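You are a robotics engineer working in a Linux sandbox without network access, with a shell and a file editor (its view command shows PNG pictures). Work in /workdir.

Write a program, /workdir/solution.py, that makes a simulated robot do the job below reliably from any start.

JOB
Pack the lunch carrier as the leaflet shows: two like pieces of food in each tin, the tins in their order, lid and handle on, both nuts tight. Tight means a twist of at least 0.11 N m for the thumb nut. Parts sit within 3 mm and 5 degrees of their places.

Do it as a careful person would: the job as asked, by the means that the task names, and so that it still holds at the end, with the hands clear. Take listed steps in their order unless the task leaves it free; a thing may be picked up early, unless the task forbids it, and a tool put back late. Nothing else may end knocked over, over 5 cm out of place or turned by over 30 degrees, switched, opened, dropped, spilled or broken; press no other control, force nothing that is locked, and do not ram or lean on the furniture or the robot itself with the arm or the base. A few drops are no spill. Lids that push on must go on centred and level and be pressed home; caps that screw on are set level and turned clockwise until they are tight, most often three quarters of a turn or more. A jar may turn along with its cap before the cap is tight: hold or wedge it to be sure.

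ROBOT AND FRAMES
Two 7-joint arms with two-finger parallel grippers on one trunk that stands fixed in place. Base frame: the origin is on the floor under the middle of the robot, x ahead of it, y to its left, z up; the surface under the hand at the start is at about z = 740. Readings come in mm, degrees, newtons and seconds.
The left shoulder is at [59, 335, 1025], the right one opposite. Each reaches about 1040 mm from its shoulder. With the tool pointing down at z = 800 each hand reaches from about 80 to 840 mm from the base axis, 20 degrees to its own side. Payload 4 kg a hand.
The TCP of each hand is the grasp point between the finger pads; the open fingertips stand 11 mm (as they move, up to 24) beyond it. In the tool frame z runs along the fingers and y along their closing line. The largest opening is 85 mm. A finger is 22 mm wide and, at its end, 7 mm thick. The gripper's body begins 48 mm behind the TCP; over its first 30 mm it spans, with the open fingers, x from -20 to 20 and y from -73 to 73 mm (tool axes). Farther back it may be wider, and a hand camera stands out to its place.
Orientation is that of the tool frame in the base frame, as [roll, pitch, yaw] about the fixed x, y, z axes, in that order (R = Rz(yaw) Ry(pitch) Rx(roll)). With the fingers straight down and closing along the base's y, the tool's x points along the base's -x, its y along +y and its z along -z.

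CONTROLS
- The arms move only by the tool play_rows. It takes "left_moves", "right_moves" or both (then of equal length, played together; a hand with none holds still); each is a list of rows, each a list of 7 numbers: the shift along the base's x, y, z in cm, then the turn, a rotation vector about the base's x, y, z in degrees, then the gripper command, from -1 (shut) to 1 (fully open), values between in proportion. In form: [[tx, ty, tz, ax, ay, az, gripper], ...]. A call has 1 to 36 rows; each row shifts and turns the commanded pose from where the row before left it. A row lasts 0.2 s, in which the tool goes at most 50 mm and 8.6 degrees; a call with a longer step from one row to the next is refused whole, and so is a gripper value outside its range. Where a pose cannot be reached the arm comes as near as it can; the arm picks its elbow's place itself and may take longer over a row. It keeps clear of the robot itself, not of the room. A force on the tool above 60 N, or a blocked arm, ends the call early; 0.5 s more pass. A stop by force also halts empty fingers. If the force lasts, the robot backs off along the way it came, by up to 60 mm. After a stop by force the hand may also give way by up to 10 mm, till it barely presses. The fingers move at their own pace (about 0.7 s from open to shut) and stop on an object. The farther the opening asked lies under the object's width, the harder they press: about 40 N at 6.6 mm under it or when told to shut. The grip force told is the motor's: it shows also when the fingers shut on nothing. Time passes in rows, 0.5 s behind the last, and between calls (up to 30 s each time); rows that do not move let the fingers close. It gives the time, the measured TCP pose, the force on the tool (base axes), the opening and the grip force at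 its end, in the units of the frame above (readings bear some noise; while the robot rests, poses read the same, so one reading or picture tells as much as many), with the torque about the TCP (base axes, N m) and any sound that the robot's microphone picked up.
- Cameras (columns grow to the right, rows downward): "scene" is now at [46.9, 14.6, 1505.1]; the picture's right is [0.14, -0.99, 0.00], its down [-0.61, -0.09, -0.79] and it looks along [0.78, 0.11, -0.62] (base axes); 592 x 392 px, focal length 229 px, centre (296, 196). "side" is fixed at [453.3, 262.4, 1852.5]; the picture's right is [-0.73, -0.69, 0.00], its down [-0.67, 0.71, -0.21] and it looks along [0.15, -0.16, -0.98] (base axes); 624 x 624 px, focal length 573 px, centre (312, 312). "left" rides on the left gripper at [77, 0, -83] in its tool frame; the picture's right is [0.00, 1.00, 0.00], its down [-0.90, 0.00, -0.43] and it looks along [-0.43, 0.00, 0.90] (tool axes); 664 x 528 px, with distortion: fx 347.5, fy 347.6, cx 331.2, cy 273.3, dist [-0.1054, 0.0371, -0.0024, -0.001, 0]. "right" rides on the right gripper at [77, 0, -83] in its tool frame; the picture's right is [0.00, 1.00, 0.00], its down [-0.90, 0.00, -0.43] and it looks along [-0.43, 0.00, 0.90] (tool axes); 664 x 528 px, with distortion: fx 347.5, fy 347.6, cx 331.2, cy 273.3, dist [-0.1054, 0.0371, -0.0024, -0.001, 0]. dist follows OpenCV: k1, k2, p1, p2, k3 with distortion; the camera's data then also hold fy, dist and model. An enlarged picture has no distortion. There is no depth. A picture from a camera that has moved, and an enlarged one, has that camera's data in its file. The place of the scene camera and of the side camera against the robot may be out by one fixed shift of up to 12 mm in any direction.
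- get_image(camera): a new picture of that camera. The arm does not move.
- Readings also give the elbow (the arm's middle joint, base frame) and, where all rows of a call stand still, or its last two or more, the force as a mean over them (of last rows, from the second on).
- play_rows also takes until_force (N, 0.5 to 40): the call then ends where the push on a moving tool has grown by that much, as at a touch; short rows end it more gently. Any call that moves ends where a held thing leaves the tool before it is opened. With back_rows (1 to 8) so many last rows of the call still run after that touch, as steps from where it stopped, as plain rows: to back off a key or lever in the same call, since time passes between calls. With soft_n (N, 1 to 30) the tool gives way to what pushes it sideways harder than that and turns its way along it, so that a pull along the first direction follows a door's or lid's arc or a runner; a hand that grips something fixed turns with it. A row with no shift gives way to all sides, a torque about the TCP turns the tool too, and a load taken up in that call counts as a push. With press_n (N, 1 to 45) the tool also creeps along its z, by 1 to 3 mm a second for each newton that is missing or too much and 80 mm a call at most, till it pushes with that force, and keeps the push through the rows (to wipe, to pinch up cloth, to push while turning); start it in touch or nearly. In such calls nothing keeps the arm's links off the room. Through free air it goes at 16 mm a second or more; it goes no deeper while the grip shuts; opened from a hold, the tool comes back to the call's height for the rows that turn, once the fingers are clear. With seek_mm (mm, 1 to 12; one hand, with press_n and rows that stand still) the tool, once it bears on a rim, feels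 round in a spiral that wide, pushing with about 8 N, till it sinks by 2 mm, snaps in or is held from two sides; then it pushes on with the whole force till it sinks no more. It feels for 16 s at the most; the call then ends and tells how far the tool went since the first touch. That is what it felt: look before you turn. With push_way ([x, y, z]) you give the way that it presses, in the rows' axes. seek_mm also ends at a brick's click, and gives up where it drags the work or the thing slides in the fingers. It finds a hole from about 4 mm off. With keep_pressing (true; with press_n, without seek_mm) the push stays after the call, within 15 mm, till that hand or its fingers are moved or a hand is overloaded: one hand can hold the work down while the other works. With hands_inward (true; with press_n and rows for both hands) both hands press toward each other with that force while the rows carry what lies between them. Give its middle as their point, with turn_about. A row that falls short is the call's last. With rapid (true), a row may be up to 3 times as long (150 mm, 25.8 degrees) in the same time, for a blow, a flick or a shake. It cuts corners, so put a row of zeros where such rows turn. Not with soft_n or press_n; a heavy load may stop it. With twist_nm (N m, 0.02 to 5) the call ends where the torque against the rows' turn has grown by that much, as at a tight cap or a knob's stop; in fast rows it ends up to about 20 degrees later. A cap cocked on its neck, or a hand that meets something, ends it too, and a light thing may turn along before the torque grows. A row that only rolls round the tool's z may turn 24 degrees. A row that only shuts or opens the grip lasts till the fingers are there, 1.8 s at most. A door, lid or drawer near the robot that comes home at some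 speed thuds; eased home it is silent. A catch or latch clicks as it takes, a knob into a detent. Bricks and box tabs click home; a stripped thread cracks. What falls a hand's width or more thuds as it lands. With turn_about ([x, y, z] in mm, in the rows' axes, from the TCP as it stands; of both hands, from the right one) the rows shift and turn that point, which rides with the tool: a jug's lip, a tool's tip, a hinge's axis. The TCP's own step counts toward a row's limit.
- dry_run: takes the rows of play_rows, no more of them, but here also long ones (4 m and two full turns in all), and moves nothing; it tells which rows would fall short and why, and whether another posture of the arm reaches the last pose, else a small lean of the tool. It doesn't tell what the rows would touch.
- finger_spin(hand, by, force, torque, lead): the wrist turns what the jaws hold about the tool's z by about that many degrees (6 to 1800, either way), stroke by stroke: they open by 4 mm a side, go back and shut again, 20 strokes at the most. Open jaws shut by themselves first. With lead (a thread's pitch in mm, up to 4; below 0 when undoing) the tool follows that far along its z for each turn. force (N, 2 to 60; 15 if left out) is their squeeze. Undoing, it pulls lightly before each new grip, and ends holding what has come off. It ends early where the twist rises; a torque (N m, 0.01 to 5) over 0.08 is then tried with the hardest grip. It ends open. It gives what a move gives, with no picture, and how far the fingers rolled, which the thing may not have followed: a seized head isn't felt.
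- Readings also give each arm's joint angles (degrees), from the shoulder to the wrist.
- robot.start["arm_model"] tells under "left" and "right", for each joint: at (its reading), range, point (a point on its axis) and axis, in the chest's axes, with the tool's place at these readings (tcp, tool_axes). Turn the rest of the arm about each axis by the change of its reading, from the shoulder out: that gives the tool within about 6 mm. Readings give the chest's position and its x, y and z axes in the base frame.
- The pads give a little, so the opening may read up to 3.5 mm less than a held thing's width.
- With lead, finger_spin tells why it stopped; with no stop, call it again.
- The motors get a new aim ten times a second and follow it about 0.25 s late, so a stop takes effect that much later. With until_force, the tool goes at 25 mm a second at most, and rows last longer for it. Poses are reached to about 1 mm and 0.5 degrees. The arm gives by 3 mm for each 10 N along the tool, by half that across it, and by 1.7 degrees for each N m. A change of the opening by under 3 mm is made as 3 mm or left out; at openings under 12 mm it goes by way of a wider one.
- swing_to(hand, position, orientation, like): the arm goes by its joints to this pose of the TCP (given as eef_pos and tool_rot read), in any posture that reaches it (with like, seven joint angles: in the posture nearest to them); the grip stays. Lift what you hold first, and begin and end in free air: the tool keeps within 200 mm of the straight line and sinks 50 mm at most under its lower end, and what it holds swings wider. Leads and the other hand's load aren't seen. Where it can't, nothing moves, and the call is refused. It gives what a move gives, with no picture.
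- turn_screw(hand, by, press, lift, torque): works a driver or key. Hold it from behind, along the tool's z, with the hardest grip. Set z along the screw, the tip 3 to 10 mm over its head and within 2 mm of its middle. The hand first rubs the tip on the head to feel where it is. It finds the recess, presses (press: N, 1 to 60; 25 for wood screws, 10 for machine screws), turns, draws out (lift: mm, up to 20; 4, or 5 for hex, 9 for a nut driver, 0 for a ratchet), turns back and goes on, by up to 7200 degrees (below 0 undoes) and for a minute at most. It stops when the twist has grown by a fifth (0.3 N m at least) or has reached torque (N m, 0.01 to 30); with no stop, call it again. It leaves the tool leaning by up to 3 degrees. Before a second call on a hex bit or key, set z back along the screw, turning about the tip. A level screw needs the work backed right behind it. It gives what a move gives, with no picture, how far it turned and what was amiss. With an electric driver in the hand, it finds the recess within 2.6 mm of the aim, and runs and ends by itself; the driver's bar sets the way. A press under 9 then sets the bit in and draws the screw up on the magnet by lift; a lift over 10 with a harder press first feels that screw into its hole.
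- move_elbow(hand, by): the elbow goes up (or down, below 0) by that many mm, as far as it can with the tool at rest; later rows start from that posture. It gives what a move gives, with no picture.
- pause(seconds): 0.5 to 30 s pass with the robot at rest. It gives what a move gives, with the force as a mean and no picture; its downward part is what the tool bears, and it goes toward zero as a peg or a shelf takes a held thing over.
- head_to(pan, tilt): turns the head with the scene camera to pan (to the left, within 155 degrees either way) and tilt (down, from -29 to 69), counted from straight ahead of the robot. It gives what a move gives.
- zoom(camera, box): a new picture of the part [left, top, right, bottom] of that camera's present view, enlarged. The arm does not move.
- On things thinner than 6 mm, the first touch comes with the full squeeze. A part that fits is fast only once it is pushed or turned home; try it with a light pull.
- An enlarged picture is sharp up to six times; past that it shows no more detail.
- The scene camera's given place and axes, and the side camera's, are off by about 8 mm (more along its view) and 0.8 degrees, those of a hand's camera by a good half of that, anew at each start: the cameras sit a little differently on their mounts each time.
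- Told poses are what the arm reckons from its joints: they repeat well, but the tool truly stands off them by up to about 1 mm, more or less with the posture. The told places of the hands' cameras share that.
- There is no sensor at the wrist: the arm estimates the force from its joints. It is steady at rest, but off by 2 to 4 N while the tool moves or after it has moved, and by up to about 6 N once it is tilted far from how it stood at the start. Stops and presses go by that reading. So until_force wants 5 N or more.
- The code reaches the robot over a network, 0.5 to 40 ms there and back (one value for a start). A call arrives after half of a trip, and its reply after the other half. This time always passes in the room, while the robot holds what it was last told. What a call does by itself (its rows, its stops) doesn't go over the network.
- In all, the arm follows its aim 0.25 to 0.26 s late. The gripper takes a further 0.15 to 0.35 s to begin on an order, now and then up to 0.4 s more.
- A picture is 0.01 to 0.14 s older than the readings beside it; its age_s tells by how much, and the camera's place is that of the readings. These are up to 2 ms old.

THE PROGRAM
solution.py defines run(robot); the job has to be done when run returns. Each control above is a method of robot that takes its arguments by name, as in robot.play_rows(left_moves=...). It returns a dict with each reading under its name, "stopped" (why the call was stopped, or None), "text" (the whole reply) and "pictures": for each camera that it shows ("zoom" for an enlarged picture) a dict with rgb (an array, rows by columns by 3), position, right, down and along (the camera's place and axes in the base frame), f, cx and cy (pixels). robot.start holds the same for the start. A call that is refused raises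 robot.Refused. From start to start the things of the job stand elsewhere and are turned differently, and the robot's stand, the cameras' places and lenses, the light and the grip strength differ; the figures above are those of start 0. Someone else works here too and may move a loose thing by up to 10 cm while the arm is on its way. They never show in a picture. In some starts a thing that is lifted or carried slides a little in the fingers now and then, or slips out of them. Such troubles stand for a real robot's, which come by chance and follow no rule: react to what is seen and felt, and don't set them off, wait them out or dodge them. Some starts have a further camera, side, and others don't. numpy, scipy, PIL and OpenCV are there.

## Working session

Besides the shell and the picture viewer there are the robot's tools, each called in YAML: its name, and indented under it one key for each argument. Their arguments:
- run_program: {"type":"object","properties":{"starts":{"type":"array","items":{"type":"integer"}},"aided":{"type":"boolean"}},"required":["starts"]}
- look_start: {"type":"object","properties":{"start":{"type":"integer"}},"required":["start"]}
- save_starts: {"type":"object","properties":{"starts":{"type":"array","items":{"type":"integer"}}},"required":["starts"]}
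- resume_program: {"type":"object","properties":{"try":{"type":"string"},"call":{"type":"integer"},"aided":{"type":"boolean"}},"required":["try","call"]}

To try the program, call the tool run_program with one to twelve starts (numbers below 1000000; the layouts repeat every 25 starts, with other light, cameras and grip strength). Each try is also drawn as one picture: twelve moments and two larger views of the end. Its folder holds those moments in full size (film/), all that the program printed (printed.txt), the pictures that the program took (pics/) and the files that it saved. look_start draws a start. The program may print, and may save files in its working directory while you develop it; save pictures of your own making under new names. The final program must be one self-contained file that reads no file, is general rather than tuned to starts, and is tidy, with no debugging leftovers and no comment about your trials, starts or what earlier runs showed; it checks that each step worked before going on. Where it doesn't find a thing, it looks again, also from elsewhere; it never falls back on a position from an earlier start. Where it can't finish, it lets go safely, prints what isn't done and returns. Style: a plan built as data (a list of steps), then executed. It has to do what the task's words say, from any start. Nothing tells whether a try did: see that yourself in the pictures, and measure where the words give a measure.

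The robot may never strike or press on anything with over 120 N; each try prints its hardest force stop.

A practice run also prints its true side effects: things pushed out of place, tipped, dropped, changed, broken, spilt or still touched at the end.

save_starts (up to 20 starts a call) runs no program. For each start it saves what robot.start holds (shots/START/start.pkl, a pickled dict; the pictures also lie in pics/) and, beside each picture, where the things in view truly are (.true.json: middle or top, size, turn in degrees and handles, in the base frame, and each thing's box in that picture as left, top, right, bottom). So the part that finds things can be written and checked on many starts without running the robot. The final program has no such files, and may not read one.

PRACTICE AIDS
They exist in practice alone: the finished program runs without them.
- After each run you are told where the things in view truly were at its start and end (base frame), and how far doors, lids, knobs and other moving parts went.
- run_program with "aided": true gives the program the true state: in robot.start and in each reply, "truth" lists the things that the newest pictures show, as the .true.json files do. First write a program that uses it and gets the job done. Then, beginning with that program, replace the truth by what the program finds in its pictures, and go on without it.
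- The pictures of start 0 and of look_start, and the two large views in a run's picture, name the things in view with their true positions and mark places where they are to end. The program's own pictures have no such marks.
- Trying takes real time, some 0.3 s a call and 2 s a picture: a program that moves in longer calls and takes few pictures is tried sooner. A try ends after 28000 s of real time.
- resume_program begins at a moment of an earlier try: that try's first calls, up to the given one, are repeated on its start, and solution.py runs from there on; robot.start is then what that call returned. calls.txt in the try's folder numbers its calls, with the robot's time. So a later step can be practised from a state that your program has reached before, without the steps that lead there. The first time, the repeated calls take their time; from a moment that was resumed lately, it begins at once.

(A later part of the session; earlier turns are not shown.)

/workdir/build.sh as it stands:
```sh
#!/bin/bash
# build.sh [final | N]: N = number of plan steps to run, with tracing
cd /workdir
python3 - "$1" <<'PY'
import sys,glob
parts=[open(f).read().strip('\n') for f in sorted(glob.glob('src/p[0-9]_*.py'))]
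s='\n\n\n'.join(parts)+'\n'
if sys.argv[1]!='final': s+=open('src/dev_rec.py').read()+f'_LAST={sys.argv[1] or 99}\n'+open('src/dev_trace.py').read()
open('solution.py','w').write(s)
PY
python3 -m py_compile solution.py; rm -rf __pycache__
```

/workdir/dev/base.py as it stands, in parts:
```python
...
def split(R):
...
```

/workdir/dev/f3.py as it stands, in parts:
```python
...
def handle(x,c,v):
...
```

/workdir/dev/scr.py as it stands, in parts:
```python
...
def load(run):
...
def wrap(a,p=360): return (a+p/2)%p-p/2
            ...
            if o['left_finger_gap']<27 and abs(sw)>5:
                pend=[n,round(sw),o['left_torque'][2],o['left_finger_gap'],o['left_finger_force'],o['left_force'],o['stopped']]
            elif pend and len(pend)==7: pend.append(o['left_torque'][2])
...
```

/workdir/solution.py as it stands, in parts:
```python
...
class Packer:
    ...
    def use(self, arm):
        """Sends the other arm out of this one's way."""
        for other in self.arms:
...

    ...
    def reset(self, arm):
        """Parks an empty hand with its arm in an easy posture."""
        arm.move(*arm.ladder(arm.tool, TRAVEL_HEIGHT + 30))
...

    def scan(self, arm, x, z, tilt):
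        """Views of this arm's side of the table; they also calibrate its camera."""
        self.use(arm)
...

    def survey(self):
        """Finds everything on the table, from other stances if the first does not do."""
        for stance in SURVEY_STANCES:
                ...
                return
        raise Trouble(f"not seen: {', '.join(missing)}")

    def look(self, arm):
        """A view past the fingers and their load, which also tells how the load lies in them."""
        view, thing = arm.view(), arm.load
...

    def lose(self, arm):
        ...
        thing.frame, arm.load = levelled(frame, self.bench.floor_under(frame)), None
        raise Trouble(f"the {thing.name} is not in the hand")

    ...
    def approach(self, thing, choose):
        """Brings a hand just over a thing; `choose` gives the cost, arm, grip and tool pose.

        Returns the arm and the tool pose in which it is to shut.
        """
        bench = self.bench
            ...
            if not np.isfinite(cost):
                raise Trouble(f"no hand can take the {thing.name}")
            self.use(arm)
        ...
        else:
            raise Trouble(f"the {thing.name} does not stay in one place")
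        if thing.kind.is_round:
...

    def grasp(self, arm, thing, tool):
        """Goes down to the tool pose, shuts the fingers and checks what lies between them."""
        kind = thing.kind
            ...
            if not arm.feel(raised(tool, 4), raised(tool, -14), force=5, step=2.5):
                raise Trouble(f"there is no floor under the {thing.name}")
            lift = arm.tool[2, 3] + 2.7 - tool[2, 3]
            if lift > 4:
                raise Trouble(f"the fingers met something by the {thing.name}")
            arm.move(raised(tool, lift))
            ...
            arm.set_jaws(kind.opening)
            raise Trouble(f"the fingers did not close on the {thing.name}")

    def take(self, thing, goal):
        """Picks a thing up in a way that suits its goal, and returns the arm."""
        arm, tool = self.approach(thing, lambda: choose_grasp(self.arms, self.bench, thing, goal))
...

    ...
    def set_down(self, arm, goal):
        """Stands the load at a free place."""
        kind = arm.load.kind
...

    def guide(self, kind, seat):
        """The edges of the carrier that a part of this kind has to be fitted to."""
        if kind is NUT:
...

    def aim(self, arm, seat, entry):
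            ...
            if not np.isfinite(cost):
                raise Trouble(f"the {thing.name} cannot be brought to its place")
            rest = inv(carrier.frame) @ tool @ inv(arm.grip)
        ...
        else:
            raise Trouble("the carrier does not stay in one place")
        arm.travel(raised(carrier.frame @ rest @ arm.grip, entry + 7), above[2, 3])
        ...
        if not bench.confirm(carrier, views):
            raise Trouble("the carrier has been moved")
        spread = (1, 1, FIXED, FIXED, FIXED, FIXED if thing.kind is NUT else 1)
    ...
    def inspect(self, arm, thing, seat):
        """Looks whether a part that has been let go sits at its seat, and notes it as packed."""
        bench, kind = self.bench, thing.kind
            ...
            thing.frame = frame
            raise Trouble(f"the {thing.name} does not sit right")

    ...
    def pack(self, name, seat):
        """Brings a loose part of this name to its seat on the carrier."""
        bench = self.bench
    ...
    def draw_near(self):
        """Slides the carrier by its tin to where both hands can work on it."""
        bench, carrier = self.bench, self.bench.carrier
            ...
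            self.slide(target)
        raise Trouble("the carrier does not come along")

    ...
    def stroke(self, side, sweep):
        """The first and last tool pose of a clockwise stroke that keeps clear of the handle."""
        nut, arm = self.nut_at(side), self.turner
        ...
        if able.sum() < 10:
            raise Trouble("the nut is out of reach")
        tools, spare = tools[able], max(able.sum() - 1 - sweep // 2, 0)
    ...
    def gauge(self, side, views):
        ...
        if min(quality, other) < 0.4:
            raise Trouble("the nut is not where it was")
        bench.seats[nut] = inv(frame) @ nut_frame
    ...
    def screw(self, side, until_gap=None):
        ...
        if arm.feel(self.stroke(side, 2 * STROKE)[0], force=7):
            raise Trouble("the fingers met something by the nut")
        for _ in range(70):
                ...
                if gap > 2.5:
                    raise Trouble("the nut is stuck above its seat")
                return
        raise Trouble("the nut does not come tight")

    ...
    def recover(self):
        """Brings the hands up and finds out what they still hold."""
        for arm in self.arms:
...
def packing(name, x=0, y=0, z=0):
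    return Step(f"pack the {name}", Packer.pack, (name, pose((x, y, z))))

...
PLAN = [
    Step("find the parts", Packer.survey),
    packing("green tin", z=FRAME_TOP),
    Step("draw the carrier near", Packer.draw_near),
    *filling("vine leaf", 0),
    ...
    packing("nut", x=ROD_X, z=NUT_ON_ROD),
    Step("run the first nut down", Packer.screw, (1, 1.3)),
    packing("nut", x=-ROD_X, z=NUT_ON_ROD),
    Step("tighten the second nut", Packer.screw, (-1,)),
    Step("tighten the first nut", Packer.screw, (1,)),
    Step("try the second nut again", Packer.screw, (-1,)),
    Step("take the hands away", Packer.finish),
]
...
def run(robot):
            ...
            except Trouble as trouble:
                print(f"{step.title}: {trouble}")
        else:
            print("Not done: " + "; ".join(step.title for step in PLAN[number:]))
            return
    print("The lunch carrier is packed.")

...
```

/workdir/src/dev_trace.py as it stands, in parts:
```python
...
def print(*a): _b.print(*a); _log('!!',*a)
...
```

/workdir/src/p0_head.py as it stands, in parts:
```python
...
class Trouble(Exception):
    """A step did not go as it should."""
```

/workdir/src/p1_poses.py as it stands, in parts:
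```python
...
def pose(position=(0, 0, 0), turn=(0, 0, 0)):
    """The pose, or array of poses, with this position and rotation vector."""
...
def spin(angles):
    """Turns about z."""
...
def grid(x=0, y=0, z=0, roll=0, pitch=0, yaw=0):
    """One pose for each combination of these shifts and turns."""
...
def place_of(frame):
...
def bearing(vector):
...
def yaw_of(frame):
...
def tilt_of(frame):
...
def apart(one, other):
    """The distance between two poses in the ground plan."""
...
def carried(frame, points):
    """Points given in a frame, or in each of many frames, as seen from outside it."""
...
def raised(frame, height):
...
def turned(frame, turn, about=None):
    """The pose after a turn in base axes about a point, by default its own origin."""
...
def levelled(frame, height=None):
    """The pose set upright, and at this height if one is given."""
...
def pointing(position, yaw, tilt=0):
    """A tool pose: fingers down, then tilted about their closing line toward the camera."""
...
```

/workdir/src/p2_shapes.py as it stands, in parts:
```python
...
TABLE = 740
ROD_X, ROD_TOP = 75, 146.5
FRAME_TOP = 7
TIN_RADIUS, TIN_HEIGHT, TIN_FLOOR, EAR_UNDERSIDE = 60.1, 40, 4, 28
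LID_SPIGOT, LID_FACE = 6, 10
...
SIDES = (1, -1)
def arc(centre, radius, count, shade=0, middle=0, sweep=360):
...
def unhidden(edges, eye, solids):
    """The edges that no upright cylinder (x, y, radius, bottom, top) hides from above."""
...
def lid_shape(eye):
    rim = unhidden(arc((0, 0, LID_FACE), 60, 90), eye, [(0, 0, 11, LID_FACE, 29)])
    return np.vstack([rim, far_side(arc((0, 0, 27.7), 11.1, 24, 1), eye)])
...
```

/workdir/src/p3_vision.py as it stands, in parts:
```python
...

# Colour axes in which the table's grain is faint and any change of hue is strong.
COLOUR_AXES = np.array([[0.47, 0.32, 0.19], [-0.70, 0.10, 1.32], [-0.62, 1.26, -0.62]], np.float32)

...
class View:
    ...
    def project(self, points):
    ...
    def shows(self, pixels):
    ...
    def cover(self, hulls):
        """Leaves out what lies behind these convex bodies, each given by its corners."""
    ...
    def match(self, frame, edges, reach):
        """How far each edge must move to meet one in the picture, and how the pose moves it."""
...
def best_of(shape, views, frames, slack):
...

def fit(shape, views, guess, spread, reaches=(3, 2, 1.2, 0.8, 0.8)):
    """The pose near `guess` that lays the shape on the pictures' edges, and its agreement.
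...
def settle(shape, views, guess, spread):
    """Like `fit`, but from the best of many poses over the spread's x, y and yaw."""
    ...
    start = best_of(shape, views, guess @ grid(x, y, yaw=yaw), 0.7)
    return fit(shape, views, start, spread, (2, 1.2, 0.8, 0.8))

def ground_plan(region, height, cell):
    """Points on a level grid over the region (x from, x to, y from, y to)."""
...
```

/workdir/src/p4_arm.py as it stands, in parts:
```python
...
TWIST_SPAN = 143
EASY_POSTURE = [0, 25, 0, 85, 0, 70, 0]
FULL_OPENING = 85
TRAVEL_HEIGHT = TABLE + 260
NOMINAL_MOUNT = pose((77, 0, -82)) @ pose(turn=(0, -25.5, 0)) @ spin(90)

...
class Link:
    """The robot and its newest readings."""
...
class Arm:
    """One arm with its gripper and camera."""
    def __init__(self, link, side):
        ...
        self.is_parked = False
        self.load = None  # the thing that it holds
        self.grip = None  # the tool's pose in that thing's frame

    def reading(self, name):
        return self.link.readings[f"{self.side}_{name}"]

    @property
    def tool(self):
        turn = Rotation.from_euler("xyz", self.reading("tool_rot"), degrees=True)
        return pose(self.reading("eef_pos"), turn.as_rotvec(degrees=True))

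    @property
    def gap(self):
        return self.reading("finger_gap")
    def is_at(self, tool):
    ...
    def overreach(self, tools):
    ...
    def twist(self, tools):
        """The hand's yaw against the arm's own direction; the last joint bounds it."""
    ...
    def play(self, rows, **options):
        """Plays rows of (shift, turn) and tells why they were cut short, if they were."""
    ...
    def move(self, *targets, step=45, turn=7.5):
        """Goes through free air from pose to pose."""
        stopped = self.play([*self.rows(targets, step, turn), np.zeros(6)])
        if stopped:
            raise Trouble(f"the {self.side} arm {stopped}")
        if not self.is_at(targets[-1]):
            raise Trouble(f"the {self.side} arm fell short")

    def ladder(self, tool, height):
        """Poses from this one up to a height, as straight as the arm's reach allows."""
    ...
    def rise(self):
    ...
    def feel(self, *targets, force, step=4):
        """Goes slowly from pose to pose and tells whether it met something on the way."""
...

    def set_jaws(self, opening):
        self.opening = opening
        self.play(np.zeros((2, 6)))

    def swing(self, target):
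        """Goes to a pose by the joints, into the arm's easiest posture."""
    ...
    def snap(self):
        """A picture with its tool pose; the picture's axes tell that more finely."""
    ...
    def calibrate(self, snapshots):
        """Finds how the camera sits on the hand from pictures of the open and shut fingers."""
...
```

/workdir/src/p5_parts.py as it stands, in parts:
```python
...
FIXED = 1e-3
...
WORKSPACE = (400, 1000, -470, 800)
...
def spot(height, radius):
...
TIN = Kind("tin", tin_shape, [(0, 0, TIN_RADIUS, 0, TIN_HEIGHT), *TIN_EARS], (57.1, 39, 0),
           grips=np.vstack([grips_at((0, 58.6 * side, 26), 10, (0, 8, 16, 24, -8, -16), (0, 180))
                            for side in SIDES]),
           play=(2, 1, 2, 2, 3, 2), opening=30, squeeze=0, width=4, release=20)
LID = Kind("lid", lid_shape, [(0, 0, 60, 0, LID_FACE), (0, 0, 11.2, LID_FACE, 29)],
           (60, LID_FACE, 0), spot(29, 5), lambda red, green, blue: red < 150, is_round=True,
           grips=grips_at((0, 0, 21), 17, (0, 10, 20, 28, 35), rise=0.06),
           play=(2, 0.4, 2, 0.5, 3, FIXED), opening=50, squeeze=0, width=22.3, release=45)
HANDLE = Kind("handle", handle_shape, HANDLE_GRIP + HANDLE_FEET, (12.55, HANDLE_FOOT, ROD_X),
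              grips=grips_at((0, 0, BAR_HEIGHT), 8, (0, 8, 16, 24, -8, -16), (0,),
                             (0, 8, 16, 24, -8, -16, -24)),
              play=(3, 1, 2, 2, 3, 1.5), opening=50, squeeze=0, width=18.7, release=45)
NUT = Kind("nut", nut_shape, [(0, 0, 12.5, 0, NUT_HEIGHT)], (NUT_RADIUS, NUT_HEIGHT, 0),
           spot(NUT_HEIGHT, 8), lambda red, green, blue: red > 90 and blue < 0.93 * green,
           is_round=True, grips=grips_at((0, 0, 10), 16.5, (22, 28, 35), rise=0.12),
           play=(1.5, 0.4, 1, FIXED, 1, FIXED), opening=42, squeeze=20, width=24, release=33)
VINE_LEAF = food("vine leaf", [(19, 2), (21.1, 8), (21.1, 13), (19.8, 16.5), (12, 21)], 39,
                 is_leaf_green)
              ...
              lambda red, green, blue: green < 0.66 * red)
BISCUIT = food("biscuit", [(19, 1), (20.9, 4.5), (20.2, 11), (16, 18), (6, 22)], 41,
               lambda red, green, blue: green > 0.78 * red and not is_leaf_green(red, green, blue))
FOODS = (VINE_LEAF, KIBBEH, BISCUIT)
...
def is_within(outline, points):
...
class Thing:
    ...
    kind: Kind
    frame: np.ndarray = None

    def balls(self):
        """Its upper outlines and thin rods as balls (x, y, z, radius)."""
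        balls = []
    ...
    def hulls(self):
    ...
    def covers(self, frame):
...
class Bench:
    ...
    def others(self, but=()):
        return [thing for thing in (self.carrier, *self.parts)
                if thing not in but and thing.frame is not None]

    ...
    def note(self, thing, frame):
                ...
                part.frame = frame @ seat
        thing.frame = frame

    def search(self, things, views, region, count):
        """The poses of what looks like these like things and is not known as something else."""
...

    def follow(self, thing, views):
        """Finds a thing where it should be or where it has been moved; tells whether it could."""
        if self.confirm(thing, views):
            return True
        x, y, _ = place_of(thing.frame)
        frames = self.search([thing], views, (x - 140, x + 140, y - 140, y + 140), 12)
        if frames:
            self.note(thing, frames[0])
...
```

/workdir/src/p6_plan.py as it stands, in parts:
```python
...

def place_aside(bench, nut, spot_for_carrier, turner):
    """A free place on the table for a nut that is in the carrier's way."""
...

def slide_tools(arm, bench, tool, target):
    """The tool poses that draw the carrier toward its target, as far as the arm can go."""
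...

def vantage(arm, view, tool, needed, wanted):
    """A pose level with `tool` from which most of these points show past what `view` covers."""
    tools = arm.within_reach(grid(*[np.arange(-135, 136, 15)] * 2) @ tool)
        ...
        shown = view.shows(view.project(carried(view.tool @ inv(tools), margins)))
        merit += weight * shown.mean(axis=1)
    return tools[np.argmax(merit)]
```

```bash
cd /workdir && cat > dev/bias.py <<'EOF'
import re,glob,sys,collections,numpy as np
D=collections.defaultdict(list)
for f in sorted(sum([glob.glob(f'/workdir/runs/{a}_start*/log.txt') for a in sys.argv[1:]],[])):
    for l in open(f):
        if l.startswith('=='): step=' '.join(l.split('#')[0].split()[1:]).replace('pack the ','')
        m=re.match(r'\s+(\w+) (\S+) v(\d) q([\d.]+) .*err \[(.*?)\] yaw (\S+)',l)
        if m and float(m[4])>0.5:
            e=np.array(m[5].split(),float)
            if np.abs(e).max()<5: D[step,m[1],m[2],m[3]].append([*e,float(m[4])])
for k,v in D.items():
    v=np.array(v)
    if len(v)>2 and k[1] in('aim','look','inspect','gauge','line_up'): print(f'{k[0][:14]:14} {k[1]:8}{k[2]:7}v{k[3]} n{len(v):3} z{v[:,2].mean():5.1f}±{v[:,2].std():.1f} xy{np.sqrt((v[:,:2]**2).sum(1).mean()):.1f} q{v[:,3].mean():.2f}/{v[:,3].min():.2f}')
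EOF
python3 dev/bias.py 022
```

```text
green tin      look    tin_sh v1 n 60 z  1.1±0.5 xy0.7 q0.78/0.56
green tin      aim     frame_ v2 n  6 z  0.2±0.3 xy0.9 q0.80/0.75
green tin      aim     rods_s v2 n  6 z  0.2±0.3 xy0.6 q0.75/0.68
green tin      inspect tin_sh v1 n  8 z  0.2±0.2 xy0.8 q0.79/0.76
green tin      inspect shape  v1 n  4 z  0.2±0.2 xy1.0 q0.74/0.67
draw the carri look    nut_sh v1 n 20 z  0.9±1.0 xy0.8 q0.76/0.69
vine leaf      look    <lambd v1 n 48 z -0.2±0.6 xy1.0 q0.79/0.61
vine leaf      aim     shape  v2 n 16 z  0.2±0.1 xy1.5 q0.74/0.72
vine leaf      inspect <lambd v1 n  8 z -0.2±0.1 xy0.9 q0.78/0.67
vine leaf      inspect shape  v1 n  8 z  0.4±0.3 xy1.5 q0.72/0.69
red tin        look    tin_sh v1 n 40 z  1.1±0.8 xy0.5 q0.84/0.69
red tin        aim     shape  v2 n  4 z  0.2±0.4 xy1.4 q0.72/0.68
red tin        aim     rods_s v2 n  4 z  0.2±0.4 xy0.8 q0.71/0.63
red tin        inspect tin_sh v1 n  8 z  0.3±0.3 xy0.3 q0.83/0.78
red tin        inspect shape  v1 n  4 z  0.2±0.2 xy1.1 q0.75/0.70
kibbeh         look    <lambd v1 n 44 z -0.4±1.4 xy1.0 q0.88/0.76
kibbeh         aim     shape  v2 n 14 z -0.0±0.5 xy1.0 q0.77/0.75
kibbeh         inspect <lambd v1 n  7 z  0.5±0.5 xy0.8 q0.87/0.76
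kibbeh         inspect shape  v1 n  7 z -0.0±0.5 xy1.1 q0.75/0.73
yellow tin     look    tin_sh v1 n 40 z  0.7±0.8 xy0.7 q0.80/0.58
yellow tin     aim     shape  v2 n  4 z  0.1±0.2 xy0.9 q0.70/0.67
yellow tin     aim     rods_s v2 n  4 z  0.1±0.2 xy0.6 q0.62/0.60
yellow tin     inspect tin_sh v1 n  6 z  0.2±0.3 xy0.8 q0.81/0.74
yellow tin     inspect shape  v1 n  3 z  0.1±0.2 xy1.1 q0.78/0.72
biscuit        look    <lambd v1 n 35 z -0.9±1.2 xy0.8 q0.61/0.51
biscuit        aim     shape  v2 n 14 z -0.1±0.4 xy0.7 q0.81/0.79
biscuit        inspect <lambd v1 n  7 z -0.1±0.4 xy1.9 q0.70/0.67
biscuit        inspect shape  v1 n  7 z -0.0±0.4 xy0.7 q0.79/0.75
lid            look    lid_sh v1 n 24 z -0.8±0.7 xy0.8 q0.95/0.89
lid            aim     shape  v2 n  6 z -0.8±0.6 xy0.9 q0.74/0.71
lid            inspect lid_sh v1 n  6 z -0.6±0.6 xy0.9 q0.95/0.94
lid            inspect shape  v1 n  3 z -1.1±0.6 xy1.2 q0.85/0.80
handle         look    handle v1 n 51 z  1.0±1.0 xy0.8 q0.84/0.70
handle         aim     shape  v2 n  5 z -1.3±0.4 xy1.5 q0.86/0.83
handle         aim     rods_s v2 n  5 z -1.3±0.4 xy1.0 q0.62/0.52
handle         inspect handle v1 n  6 z -0.2±0.1 xy0.8 q0.80/0.79
handle         inspect shape  v1 n  3 z -0.6±0.4 xy1.1 q0.73/0.71
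nut            look    nut_sh v1 n 52 z  0.9±1.3 xy0.9 q0.81/0.64
nut            aim     shape  v2 n  6 z -0.6±0.2 xy1.1 q0.80/0.76
nut            inspect nut_sh v1 n 10 z -0.4±0.4 xy0.5 q0.89/0.85
nut            inspect shape  v1 n  5 z -0.7±0.2 xy1.5 q0.85/0.81
run the first  gauge   nut_sh v1 n 69 z  0.7±0.4 xy0.7 q0.82/0.76
run the first  gauge   shape  v1 n 69 z  0.3±0.4 xy1.2 q0.76/0.69
run the first  gauge   nut_sh v2 n 69 z  0.3±0.4 xy0.4 q0.86/0.82
run the first  gauge   shape  v2 n 69 z  0.2±0.1 xy1.1 q0.74/0.67
tighten the se gauge   nut_sh v1 n324 z  0.3±0.3 xy0.6 q0.70/0.52
tighten the se gauge   shape  v1 n344 z -0.3±0.4 xy0.8 q0.77/0.64
tighten the se gauge   nut_sh v2 n340 z  0.1±0.3 xy0.5 q0.80/0.66
tighten the se gauge   shape  v2 n340 z -0.1±0.5 xy0.8 q0.69/0.63
```

```bash
cd /workdir && cp -r src /workdir/dev/src_022 && python3 - <<'EOF'
import re
def sub(f,a,b,n=1):
    s=open(f).read(); assert s.count(a)>=1,(f,a); open(f,'w').write(s.replace(a,b) if n==0 else s.replace(a,b,n))
f='src/p2_shapes.py'
sub(f,"rim = unhidden(arc((0, 0, LID_FACE), 60, 90), eye, [(0, 0, 11, LID_FACE, 29)])","rim = unhidden(arc((0, 0, LID_FACE - 0.8), 60, 90), eye, [(0, 0, 11, LID_FACE, 29)])")
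f='src/p3_vision.py'
sub(f,"COLOUR_AXES = ","COARSE, FINE = (3, 2, 1.2, 0.8, 0.8), (2, 1.2, 0.8, 0.8)  # how far a fit seeks edges, round by round\nCOLOUR_AXES = ")
s=open(f).read()
a="# Colour axes in which the table's grain is faint and any change of hue is strong.\n"
s=s.replace(a,'').replace("COLOUR_AXES = np","\n"+a+"COLOUR_AXES = np").replace("reaches=(3, 2, 1.2, 0.8, 0.8)","reaches=COARSE").replace("spread, (2, 1.2, 0.8, 0.8))","spread, FINE)")
s=s.replace("# how far a fit seeks edges, round by round","# a fit's reach, round by round")
open(f,'w').write(s)
f='src/p4_arm.py'
sub(f,'''        self.load = None  # the thing that it holds
        self.grip = None  # the tool's pose in that thing's frame
''','''        self.load = None    # the thing that it holds
        self.grip = None    # the tool's pose in that thing's frame, as last measured
        self.anchor = None  # the same, as it was taken or after it last slid
''')
sub(f,'''        stopped = self.play([*self.rows(targets, step, turn), np.zeros(6)])
        if stopped:
            raise Trouble(f"the {self.side} arm {stopped}")
        if not self.is_at(targets[-1]):
            raise Trouble(f"the {self.side} arm fell short")
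''','''        for poses in (targets, targets[-1:]):
            stopped = self.play([*self.rows(poses, step, turn), STILL])
            if stopped:
                raise Trouble(f"the {self.side} arm {stopped}")
            if self.is_at(targets[-1]):
                return
        raise Trouble(f"the {self.side} arm fell short")
''')
sub(f,'''    def set_jaws(self, opening):
        self.opening = opening
        self.play(np.zeros((2, 6)))
''','''    def set_jaws(self, opening):
        """Tells whether the fingers went all their way."""
        self.opening = opening
        return not self.play([STILL, STILL])
''')
sub(f,"FULL_OPENING = 85\n","FULL_OPENING = 85\nSTILL = np.zeros(6)\n")
f='src/p5_parts.py'
sub(f,'''    @property
    def slips(self):
        """The ways in which it may have slid or swung between the pads, in the tool frame."""
        x, _, z, _, pitch, _ = self.play
        steps = grid(np.arange(-3, 4) * x, z=np.arange(-2, 8) * z, pitch=np.arange(-6, 7) * pitch)
        return pose((0, 0, 12)) @ steps @ pose((0, 0, -12))
''','''    def slips(self, tool, grip):
        """The poses in which it may lie if it has slid or swung between the pads."""
        x, _, z, _, pitch, _ = self.play
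        along = np.arange(-4, 5) * x
        swings = grid(z=np.arange(-4, 8) * z, pitch=np.arange(-6, 7) * pitch)
        swings = (pose((0, 0, 12)) @ swings @ pose((0, 0, -12)))[:, None]
        if self is TIN:  # sliding along its round wall turns it
            return (tool @ swings @ inv(grip) @ spin(along)).reshape(-1, 4, 4)
        return (tool @ grid(along) @ swings @ inv(grip)).reshape(-1, 4, 4)
''')
sub(f,'''    @property
    def standing(self):''','''    @property
    def radius(self):
        return max(np.hypot(x, y) + radius for x, y, radius, *_ in self.solids)

    @property
    def standing(self):''')
sub(f,"(12, 21)], 39,","(12, 21)], 38.3,")
sub(f,"(6, 22)], 41,","(6, 22)], 40.7,")
sub(f,'''    frame: np.ndarray = None

''','''    frame: np.ndarray = None
    is_lost: bool = False

''')
sub(f,"if thing not in but and thing.frame is not None]","if thing not in but and thing.frame is not None and not thing.is_lost]")
sub(f,"        thing.frame = frame\n\n    def search","        thing.frame, thing.is_lost = frame, False\n\n    def search")
sub(f,'''    def follow(self, thing, views):
        """Finds a thing where it should be or where it has been moved; tells whether it could."""
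        if self.confirm(thing, views):
            return True
        x, y, _ = place_of(thing.frame)
        frames = self.search([thing], views, (x - 140, x + 140, y - 140, y + 140), 12)
''','''    def follow(self, thing, views, span=140):
        """Finds a thing where it should be or where it has been moved; tells whether it could."""
        if not thing.is_lost and self.confirm(thing, views):
            return True
        x, y, _ = place_of(thing.frame)
        region = np.clip((x - span, x + span), *WORKSPACE[:2]), np.clip((y - span, y + span), *WORKSPACE[2:])
        frames = self.search([thing], views, np.concatenate(region), 12 + span // 30)
''')
f='src/p6_plan.py'
s=open(f).read()
a=s.index("def place_aside"); b=s.index("def slide_tools")
s=s[:a]+'''def free_places(bench, thing):
    """The poses at which a thing can stand on the table with room for a hand."""
    places = pose(ground_plan(WORKSPACE, TABLE, 15).reshape(-1, 3))
    room = cKDTree(bench.obstacles(but=[thing])[:, :2]).query(place_of(places)[:, :2])[0]
    places = places[(room > max(65, thing.kind.radius + 15))
                    & bench.is_on_table(carried(places, spot(0, 15))).all(axis=1)
                    & ~is_within(bench.platter, place_of(places))]
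    if not len(places):
        raise Trouble(f"there is no free place for the {thing.name}")
    return places


def place_aside(bench, nut, spot_for_carrier, turner):
    """A free place for a nut that is in the carrier's way."""
    places = free_places(bench, nut)
    over = turner.overreach(pointing(place_of(raised(places, 80)), 0))
    cost = (apart(places, nut.frame) + 3 * np.maximum(over + 20, 0)
            + 3 * np.maximum(170 - apart(places, spot_for_carrier), 0)
            + 1000 * is_in_the_way(places, bench.carrier.frame, spot_for_carrier))
    return places[np.argmin(cost)]


'''+s[b:]
s=s.replace('''def vantage(arm, view, tool, needed, wanted):
    """A pose level with `tool` from which most of these points show past what `view` covers."""''','''def vantage(arm, view, tool, needed, wanted, enough):
    """A pose level with `tool` from which a share of these points shows past what `view` covers."""''').replace("merit += weight * shown.mean(axis=1)","merit += weight * np.minimum(shown.mean(axis=1), enough)")
open(f,'w').write(s)
EOF
cat > src/p7_job.py <<'EOF'
# ---------------------------------------------------------------------------------- the job

PARKING = {"left": pointing((430, 480, 1020), 180), "right": pointing((450, -380, 1020), 180)}
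SURVEY_STOPS = {"left": (570, 350, 130), "right": (-290, -60)}
SURVEY_STANCES = ((510, 1060, 35), (590, 1020, 20), (440, 1040, 40))  # x, z and tilt
LOOKOUTS = ((0, 70), (0, -70), (80, 0), (-80, 0))
HOVER = 7
NUDGES = ((0, 0), (0, 0), (1.3, 0), (-1.3, 0), (0, 1.3), (0, -1.3))
NUT_SEAT, NUT_ON_ROD, NUT_GRIP, PITCH = 135, 141, 27.5, 1
HALF_STROKE = 40
TIGHT_TWIST = 0.2  # N m; well over the 0.11 asked for, as the arm's reading is coarse


class Packer:
    """The robot at its bench; its steps can be begun again after any trouble."""

    def __init__(self, robot):
        link = Link(robot)
        self.arms = self.turner, self.helper = Arm(link, "left"), Arm(link, "right")
        self.bench = Bench()

    # Moving and looking

    def use(self, arm):
        """Sends the other arm out of this one's way."""
        for other in self.arms:
            if other is not arm:
                self.park(other)
        arm.is_parked = False

    def park(self, arm):
        if not arm.is_parked:
            arm.travel(PARKING[arm.side])
            arm.is_parked = True

    def reset(self, arm):
        """Parks an empty hand with its arm in an easy posture."""
        arm.move(*arm.ladder(arm.tool, TRAVEL_HEIGHT + 30))
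        arm.swing(PARKING[arm.side])
        arm.is_parked = True

    def scan(self, arm, x, z, tilt):
        """Views of this arm's side of the table; they also calibrate its camera."""
        self.use(arm)
        snapshots = []
        arm.opening = FULL_OPENING
        for y in SURVEY_STOPS[arm.side]:
            arm.move(pointing((x, y, z), 180, tilt))
            snapshots.append(arm.snap())
            arm.set_jaws(FULL_OPENING - arm.opening)
            snapshots.append(arm.snap())
        arm.calibrate(snapshots)
        return [arm.view(snapshot) for snapshot in snapshots]

    def overview(self, stance):
        for arm in self.arms:
            self.reset(arm)
        return [view for arm in self.arms[::-1] for view in self.scan(arm, *stance)]

    def survey(self):
        """Finds everything on the table, from other stances if the first does not do."""
        for stance in SURVEY_STANCES:
            missing = self.bench.take_stock(self.overview(stance))
            if not missing:
                return
        raise Trouble(f"not seen: {', '.join(missing)}")

    def look(self, arm):
        """A view past the fingers and their load, which also tells how the load lies in them."""
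        view, thing = arm.view(), arm.load
        if thing is None:
            return view
        kind = thing.kind
        frame, quality = fit(kind.shape, [view], view.tool @ inv(arm.anchor), kind.play)
        slipped = best_of(kind.shape, [view], kind.slips(view.tool, arm.anchor), 0.7)
        slipped, merit = fit(kind.shape, [view], slipped, kind.play, FINE)
        if merit > quality + 0.03:
            frame, quality, arm.anchor = slipped, merit, inv(slipped) @ view.tool
        if quality < 0.42:
            thing.frame, thing.is_lost, arm.load = levelled(frame, TABLE), True, None
            raise Trouble(f"the {thing.name} is not in the hand")
        thing.frame, arm.grip = frame, inv(frame) @ view.tool
        return view.cover(thing.hulls())

    def seek(self, arm, thing):
        """Looks for a thing round about its last place, and then over the whole table."""
        self.use(arm)
        views = []
        for x, y in LOOKOUTS:
            point = place_of(thing.frame) + (x, y, 0)
            tool = pointing(point, bearing(point - arm.shoulder) + 180, 15)
            arm.travel(overlook(arm, arm.tool if arm.load else tool, point, TRAVEL_HEIGHT + 20))
            views.append(self.look(arm))
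            if len(views) > 1 and self.bench.follow(thing, views, 220):
                return
        if arm.load or not self.bench.follow(thing, self.overview(SURVEY_STANCES[0]), 1000):
            raise Trouble(f"the {thing.name} is not to be seen")

    def find(self, arm, thing, view):
        """Measures a thing and its neighbours; tells whether it was where it was expected."""
        bench, expected = self.bench, thing.frame
        if not bench.follow(thing, [view]):
            self.seek(arm, thing)
            return False
        for other in bench.loose:
            rim = carried(other.frame, spot(other.kind.ring[1], other.kind.radius + 5))
            if (other not in (thing, arm.load) and apart(other.frame, thing.frame) < 260
                    and view.shows(view.project(rim)).all()):
                bench.follow(other, [view])
        turn = 0 if thing.kind.is_round else wrap(yaw_of(thing.frame) - yaw_of(expected))
        return apart(thing.frame, expected) < 10 and abs(turn) < 8

    # Taking

    def approach(self, thing, choose):
        """Brings a hand just over a thing; `choose` gives the cost, arm, grip and tool pose.

        Returns the arm and the tool pose in which it is to shut.
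        """
        bench = self.bench
        body = bench.carrier if thing in bench.seats else thing
        for _ in range(4):
            cost, arm, grip, tool = choose()
            if not np.isfinite(cost):
                raise Trouble(f"no hand can take the {thing.name}")
            self.use(arm)
            arm.rise()
            arm.opening = thing.kind.opening
            arm.travel(overlook(arm, tool, place_of(thing.frame), TRAVEL_HEIGHT))
            planned, far = levelled(thing.frame), arm.view()
            if not self.find(arm, body, far):
                continue
            if thing.kind.is_round:
                planned = pose(place_of(planned)) @ spin(yaw_of(tool @ inv(grip)))
                thing.frame = pose(place_of(thing.frame)) @ spin(yaw_of(planned))
            hold = inv(planned) @ tool
            arm.travel(raised(thing.frame @ hold, 45))
            near = arm.view()
            if bench.confirm(body, [near]) and bench.confirm(body, [far, near]):
                return arm, thing.frame @ hold
        raise Trouble(f"the {thing.name} does not stay in one place")

    def grasp(self, arm, thing, tool):
        """Goes down to the tool pose, shuts the fingers and checks what lies between them."""
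        kind = thing.kind
        if kind in FOODS:
            if not arm.feel(raised(tool, 4), raised(tool, -14), force=5, step=2.5):
                raise Trouble(f"there is no floor under the {thing.name}")
            lift = arm.tool[2, 3] + 2.7 - tool[2, 3]
            if lift > 4:
                raise Trouble(f"the fingers met something by the {thing.name}")
            arm.move(raised(tool, lift))
            thing.frame = raised(thing.frame, lift)
        elif arm.feel(tool, force=7):
            raise Trouble(f"the fingers met something by the {thing.name}")
        for tighter in (0, 0.3, 0.6):
            is_shut = arm.set_jaws(max(kind.squeeze - tighter, 0))
            if is_shut and arm.reading("finger_force") > 0.6 and abs(arm.gap - kind.width) < 3.5:
                return
            arm.set_jaws(kind.opening)
        raise Trouble(f"the fingers did not close on the {thing.name}")

    def take(self, thing, goal):
        """Picks a thing up in a way that suits its goal, and returns the arm."""
        if thing.is_lost:
            self.seek(min(self.arms, key=lambda arm: apart(pose(arm.shoulder), thing.frame)), thing)
        arm, tool = self.approach(thing, lambda: choose_grasp(self.arms, self.bench, thing, goal))
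        self.grasp(arm, thing, tool)
        grip = inv(thing.frame) @ arm.tool
        if thing.kind.is_round:
            grip = pose((0, -grip[1, 3], 0)) @ grip
        arm.load, arm.grip, arm.anchor = thing, grip, grip
        arm.move(raised(arm.tool, 25), step=9)
        return arm

    # Putting

    def let_go(self, arm):
        thing = arm.load
        thing.frame, arm.load = arm.tool @ inv(arm.grip), None
        arm.set_jaws(thing.kind.release)

    def carrying_height(self, arm):
        """The tool's height at which its load passes over everything."""
        return self.bench.top() + 18 + arm.grip[2, 3]

    def set_down(self, arm, goal):
        """Stands the load at a free place."""
        thing = arm.load
        self.look(arm)
        cost, tool = way_down(arm, self.bench, thing, arm.grip, goal)
        if not np.isfinite(cost):
            raise Trouble(f"the {thing.name} cannot be set down")
        rest = tool @ inv(arm.grip)
        arm.travel(raised(tool, 20), self.carrying_height(arm))
        self.look(arm)
        arm.feel(raised(rest @ arm.grip, 0.5 if thing.kind in FOODS else -2), force=6, step=3)
        self.let_go(arm)
        thing.frame = levelled(thing.frame, goal[2, 3])

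    def guide(self, kind, seat):
        """The edges of the carrier that a part of this kind has to be fitted to."""
        if kind is NUT:
            return lambda eye: self.bench.rods_shape(eye, [np.sign(seat[0, 3])])
        return self.bench.rods_shape if kind in (TIN, HANDLE) else self.bench.carrier_kind().shape

    def bring(self, arm, seat):
        """Carries the load to the carrier; returns its seated pose on that and a view of it."""
        bench, thing, carrier = self.bench, arm.load, self.bench.carrier
        view = self.look(arm)
        for _ in range(3):
            goal = carrier.frame @ seat
            cost, tool = way_down(arm, bench, thing, arm.grip, goal)
            if not np.isfinite(cost):
                raise Trouble(f"the {thing.name} cannot be brought to its place")
            rest = inv(carrier.frame) @ tool @ inv(arm.grip)
            above = raised(tool, self.carrying_height(arm) - tool[2, 3])
            eye = place_of(inv(carrier.frame) @ above @ arm.mount)
            edges = [carried(carrier.frame, shape(eye)[:, :3])
                     for shape in (self.guide(thing.kind, seat), bench.carrier_kind().shape)]
            enough = 0.5 if thing.kind in FOODS else 1
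            arm.travel(vantage(arm, view, above, *edges, enough), above[2, 3])
            view = self.look(arm)
            if self.find(arm, carrier, view):
                return rest, view
        raise Trouble("the carrier does not stay in one place")

    def aim(self, arm, rest, entry, far):
        """Holds the load just over where it enters and measures it against the carrier."""
        bench, kind, carrier = self.bench, arm.load.kind, self.bench.carrier
        hover = raised(carrier.frame @ rest @ arm.grip, entry + HOVER)
        arm.travel(hover, max(arm.tool[2, 3], hover[2, 3]))
        views = [far, self.look(arm)]
        if not bench.confirm(carrier, views):
            raise Trouble("the carrier has been moved")
        spread = (1, 1, FIXED, FIXED, FIXED, FIXED if kind is NUT else 1)
        bench.note(carrier, fit(self.guide(kind, rest), views, carrier.frame, spread, FINE)[0])

    def lower(self, arm, goal, entry):
        """Feels the load down from over its entry; tells whether it has reached its goal."""
        thing, tool = arm.load, goal @ arm.grip
        if thing.kind in FOODS:
            arm.feel(raised(tool, entry), raised(tool, 1), force=6)
            return arm.tool[2, 3] < tool[2, 3] + 4
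        force = 6 if thing.kind is TIN else 9
        arm.feel(raised(tool, entry + 3), raised(tool, max(entry - 10, -2)), force=force, step=2)
        self.look(arm)
        height = thing.frame[2, 3] - goal[2, 3]
        if height < entry - 3 and tilt_of(thing.frame) < 3 and entry > 10:
            arm.feel(raised(arm.tool, -height - 2), force=force + 2, step=5)
            self.look(arm)
            height = thing.frame[2, 3] - goal[2, 3]
        return height < 3 and tilt_of(thing.frame) < 4

    def inspect(self, arm, thing, seat):
        """Looks whether a part that has been let go sits at its seat, and notes it as packed."""
        bench, kind = self.bench, thing.kind
        arm.move(raised(arm.tool, 45))
        views, height = [arm.view()], bench.top() + 75
        arm.travel(overlook(arm, arm.tool, place_of(thing.frame), height), height)
        views.append(arm.view())
        guess = levelled(thing.frame, (bench.carrier.frame @ seat)[2, 3])
        frame, quality = settle(kind.shape, views, guess, kind.standing)
        if kind not in FOODS:
            frame, quality = fit(kind.shape, views, frame, (2, 2, 2, 2, 2, kind.standing[5]))
        bench.seats[thing] = seat
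        is_seen = bench.confirm(bench.carrier, views) and quality > 0.45
        error = inv(thing.frame) @ frame
        if not (is_seen and norm(place_of(error)) < 2.5 and tilt_of(error) < 2.5):
            del bench.seats[thing]
            thing.frame, thing.is_lost = frame, not is_seen
            raise Trouble(f"the {thing.name} does not sit right")

    # Steps

    def pack(self, name, seat):
        """Brings a loose part of this name to its seat on the carrier."""
        bench = self.bench
        arm = next((arm for arm in self.arms if arm.load), None)
        if arm is None:
            goal = bench.carrier.frame @ seat
            thing = min((thing for thing in bench.loose if thing.name == name),
                        key=lambda thing: (not thing.is_lost, apart(thing.frame, goal)))
            arm = self.take(thing, goal)
        thing = arm.load
        entry = {TIN: ROD_TOP - EAR_UNDERSIDE - seat[2, 3], HANDLE: ROD_TOP - seat[2, 3],
                 NUT: ROD_TOP - seat[2, 3], LID: LID_SPIGOT}.get(thing.kind, TIN_HEIGHT - TIN_FLOOR)
        rest, far = self.bring(arm, seat)
        for x, y in NUDGES:
            self.aim(arm, rest, entry, far)
            nudge = pose(arm.tool[:3, :3] @ (x, y, 0) * (1, 1, 0))
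            if self.lower(arm, nudge @ bench.carrier.frame @ rest, entry):
                self.let_go(arm)
                self.inspect(arm, thing, seat)
                return
        raise Trouble(f"the {thing.name} does not go in")

    def draw_near(self):
        """Slides the carrier by its tin to where both hands can work on it."""
        bench, carrier = self.bench, self.bench.carrier
        target = work_spot(bench, self.turner, self.helper)
        for nut in [thing for thing in bench.loose if thing.kind is NUT]:
            holder = next((arm for arm in self.arms if arm.load is nut), None)
            if holder or nut.is_lost or is_in_the_way([nut.frame], carrier.frame, target)[0]:
                goal = place_aside(bench, nut, target, self.turner)
                self.set_down(holder or self.take(nut, goal), goal)
        for _ in range(3):
            skew = wrap(yaw_of(target) - yaw_of(carrier.frame), 180)
            if apart(carrier.frame, target) < 12 and abs(skew) < 8:
                return
            self.slide(target)
        raise Trouble("the carrier does not come along")

    def slide(self, target):
        bench, carrier, tin = self.bench, self.bench.carrier, self.bench.packed(TIN)[-1]
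        arm, tool = self.approach(tin, lambda: choose_slide(self.arms, bench, tin, target))
        self.grasp(arm, tin, tool)
        arm.feel(tool, *slide_tools(arm, bench, tool, target), force=15, step=8)
        bench.note(carrier, levelled(arm.tool @ inv(tool) @ carrier.frame, carrier.frame[2, 3]))
        arm.set_jaws(TIN.release)
        arm.travel(overlook(arm, arm.tool, place_of(carrier.frame), TRAVEL_HEIGHT))
        self.find(arm, carrier, arm.view())

    # Nuts

    def stroke(self, nut):
        """The first and last tool pose of a clockwise stroke that keeps clear of the handle."""
        arm = self.turner
        outward = bearing(place_of(nut.frame) - place_of(self.bench.carrier.frame))
        angles = outward + np.arange(HALF_STROKE, -HALF_STROKE - 1, -2)
        tools = pointing(place_of(nut.frame) + (0, 0, NUT_GRIP), angles)
        able = (np.abs(arm.twist(tools) - 180) < TWIST_SPAN + 8) & (arm.overreach(tools) < 0)
        if able.sum() < 15:
            raise Trouble("the nut is out of reach")
        return tools[able][[0, -1]]

    def gauge(self, nut, height=0):
        """Looks from both ends of the stroke; returns how far the nut stands over its seat."""
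        arm, bench, carrier = self.turner, self.bench, self.bench.carrier
        shape, views = bench.carrier_kind().shape, []
        for end in (1, 0):
            tool = raised(self.stroke(nut)[end], height)
            if not arm.is_at(tool):
                arm.move(tool, turn=20)
            views.append(arm.view())
            top, quality = fit(nut_shape, views, nut.frame, (2, 2, 1, FIXED, FIXED, FIXED))
            guess = pose((place_of(top) - place_of(nut.frame)) * (1, 1, 0)) @ carrier.frame
            turns = turned(guess, np.outer(np.arange(-30, 5), (0, 0, 1)), place_of(top))
            frame, merit = fit(shape, views, best_of(shape, views, turns, 0.8),
                               (1, 1, 1, FIXED, FIXED, 2))
            if min(quality, merit) < 0.4:
                raise Trouble("the nut is not where it was")
            bench.seats[nut] = inv(frame) @ top
            bench.note(carrier, frame)
        return nut.frame[2, 3] - TABLE - NUT_SEAT

    def reach_for(self, nut):
        """Puts the open fingers round a nut; returns how far that stands over its seat."""
        arm, carrier = self.turner, self.bench.carrier
        self.use(arm)
        arm.rise()
        arm.opening = NUT.release
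        middle = place_of(raised(carrier.frame, NUT_SEAT))
        arm.travel(overlook(arm, self.stroke(nut)[1], middle, TRAVEL_HEIGHT + 20))
        self.find(arm, carrier, arm.view())
        arm.travel(raised(self.stroke(nut)[1], 30))
        gap = self.gauge(nut, 30)
        if arm.feel(self.stroke(nut)[0], force=7):
            raise Trouble("the fingers met something by the nut")
        return gap

    def turn(self, nut, is_near, balks):
        """One stroke. `balks` counts how often in a row the twist has ended the turning."""
        arm, (first, last) = self.turner, self.stroke(nut)
        if norm(place_of(first) - place_of(arm.tool)) > 0.8:
            arm.move(first)
        arm.set_jaws(NUT.squeeze)
        if abs(arm.gap - NUT.width) > 2.5:
            raise Trouble("the fingers did not close on the nut")
        left = wrap(yaw_of(arm.tool) - yaw_of(last))
        while left > 8 and balks < 3:
            rows = arm.rows([raised(last, -PITCH * left / 360)], 1, 5 if is_near else 14)
            has_balked = arm.play(rows, twist_nm=TIGHT_TWIST * (1 if is_near else 2))
            done, left = left - wrap(yaw_of(arm.tool) - yaw_of(last)), wrap(yaw_of(arm.tool) - yaw_of(last))
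            balks = (balks if done < 25 else 0) + bool(has_balked)
            if not has_balked:
                break
        arm.set_jaws(NUT.release)
        return balks

    def screw(self, side, until_gap=-np.inf):
        """Turns a nut down to this gap, or else until it is tight."""
        bench = self.bench
        nut = next(nut for nut in bench.packed(NUT) if bench.seats[nut][0, 3] * side > 0)
        gap, balks, travel = self.reach_for(nut), 0, 0
        for _ in range(45):
            if gap < until_gap:
                return
            yaw = yaw_of(bench.carrier.frame)
            balks = self.turn(nut, gap < 1.8 or balks > 0, balks)
            gap = self.gauge(nut)
            travel += gap < 0.8
            if balks >= 3 or wrap(yaw - yaw_of(bench.carrier.frame)) > 5 or travel > 9:
                if gap > 2:
                    raise Trouble("the nut is stuck above its seat")
                return
        raise Trouble("the nut does not come tight")

    # Clearing up

    def finish(self):
        for arm in self.arms:
            self.park(arm)

    def recover(self):
        """Brings the hands up and finds out what they still hold."""
        for arm in self.arms:
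            if arm.load:
                arm.move(*arm.ladder(arm.tool, self.carrying_height(arm)))
                with suppress(Trouble):
                    self.look(arm)
            if not (arm.load or arm.is_parked):
                if arm.reading("finger_force") > 1:
                    arm.set_jaws(arm.gap + 10)
                self.reset(arm)

    def retire(self):
        """Puts down what is held and takes the hands away."""
        self.recover()
        for arm in self.arms:
            if arm.load:
                places = free_places(self.bench, arm.load)
                self.set_down(arm, places[np.argmin(apart(places, pose(arm.shoulder)))])
        self.finish()


@dataclass(frozen=True)
class Step:
    title: str
    action: Callable
    arguments: tuple = ()


def packing(name, x=0, y=0, z=0):
    return Step(f"pack the {name}", Packer.pack, (name, pose((x, y, z))))


def filling(food, tier):
    height = FRAME_TOP + TIN_HEIGHT * tier + TIN_FLOOR
    return [packing(food, y=29 * side, z=height) for side in SIDES]


PLAN = [
    Step("find the parts", Packer.survey),
    packing("green tin", z=FRAME_TOP),
    Step("draw the carrier near", Packer.draw_near),
    *filling("vine leaf", 0),
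    packing("red tin", z=FRAME_TOP + TIN_HEIGHT),
    *filling("kibbeh", 1),
    packing("yellow tin", z=FRAME_TOP + 2 * TIN_HEIGHT),
    *filling("biscuit", 2),
    packing("lid", z=121),
    packing("handle", z=131),
    packing("nut", x=ROD_X, z=NUT_ON_ROD),
    Step("run the first nut down", Packer.screw, (1, 1.2)),
    packing("nut", x=-ROD_X, z=NUT_ON_ROD),
    Step("tighten the second nut", Packer.screw, (-1,)),
    Step("tighten the first nut", Packer.screw, (1,)),
    Step("try the second nut again", Packer.screw, (-1,)),
    Step("take the hands away", Packer.finish),
]
ATTEMPTS = 5


def run(robot):
    packer = Packer(robot)
    for number, step in enumerate(PLAN):
        for attempt in range(ATTEMPTS):
            try:
                if attempt:
                    packer.recover()
                step.action(packer, *step.arguments)
                break
            except Trouble as trouble:
                print(f"{step.title}: {trouble}")
        else:
            with suppress(Trouble):
                packer.retire()
            print("Not done: " + "; ".join(step.title for step in PLAN[number:]))
            return
    print("The lunch carrier is packed.")
EOF
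./build.sh; grep -n "grip\[2, 3\]" src/p7_job.py
```

```text
185:        return self.bench.top() + 18 + arm.grip[2, 3]
```

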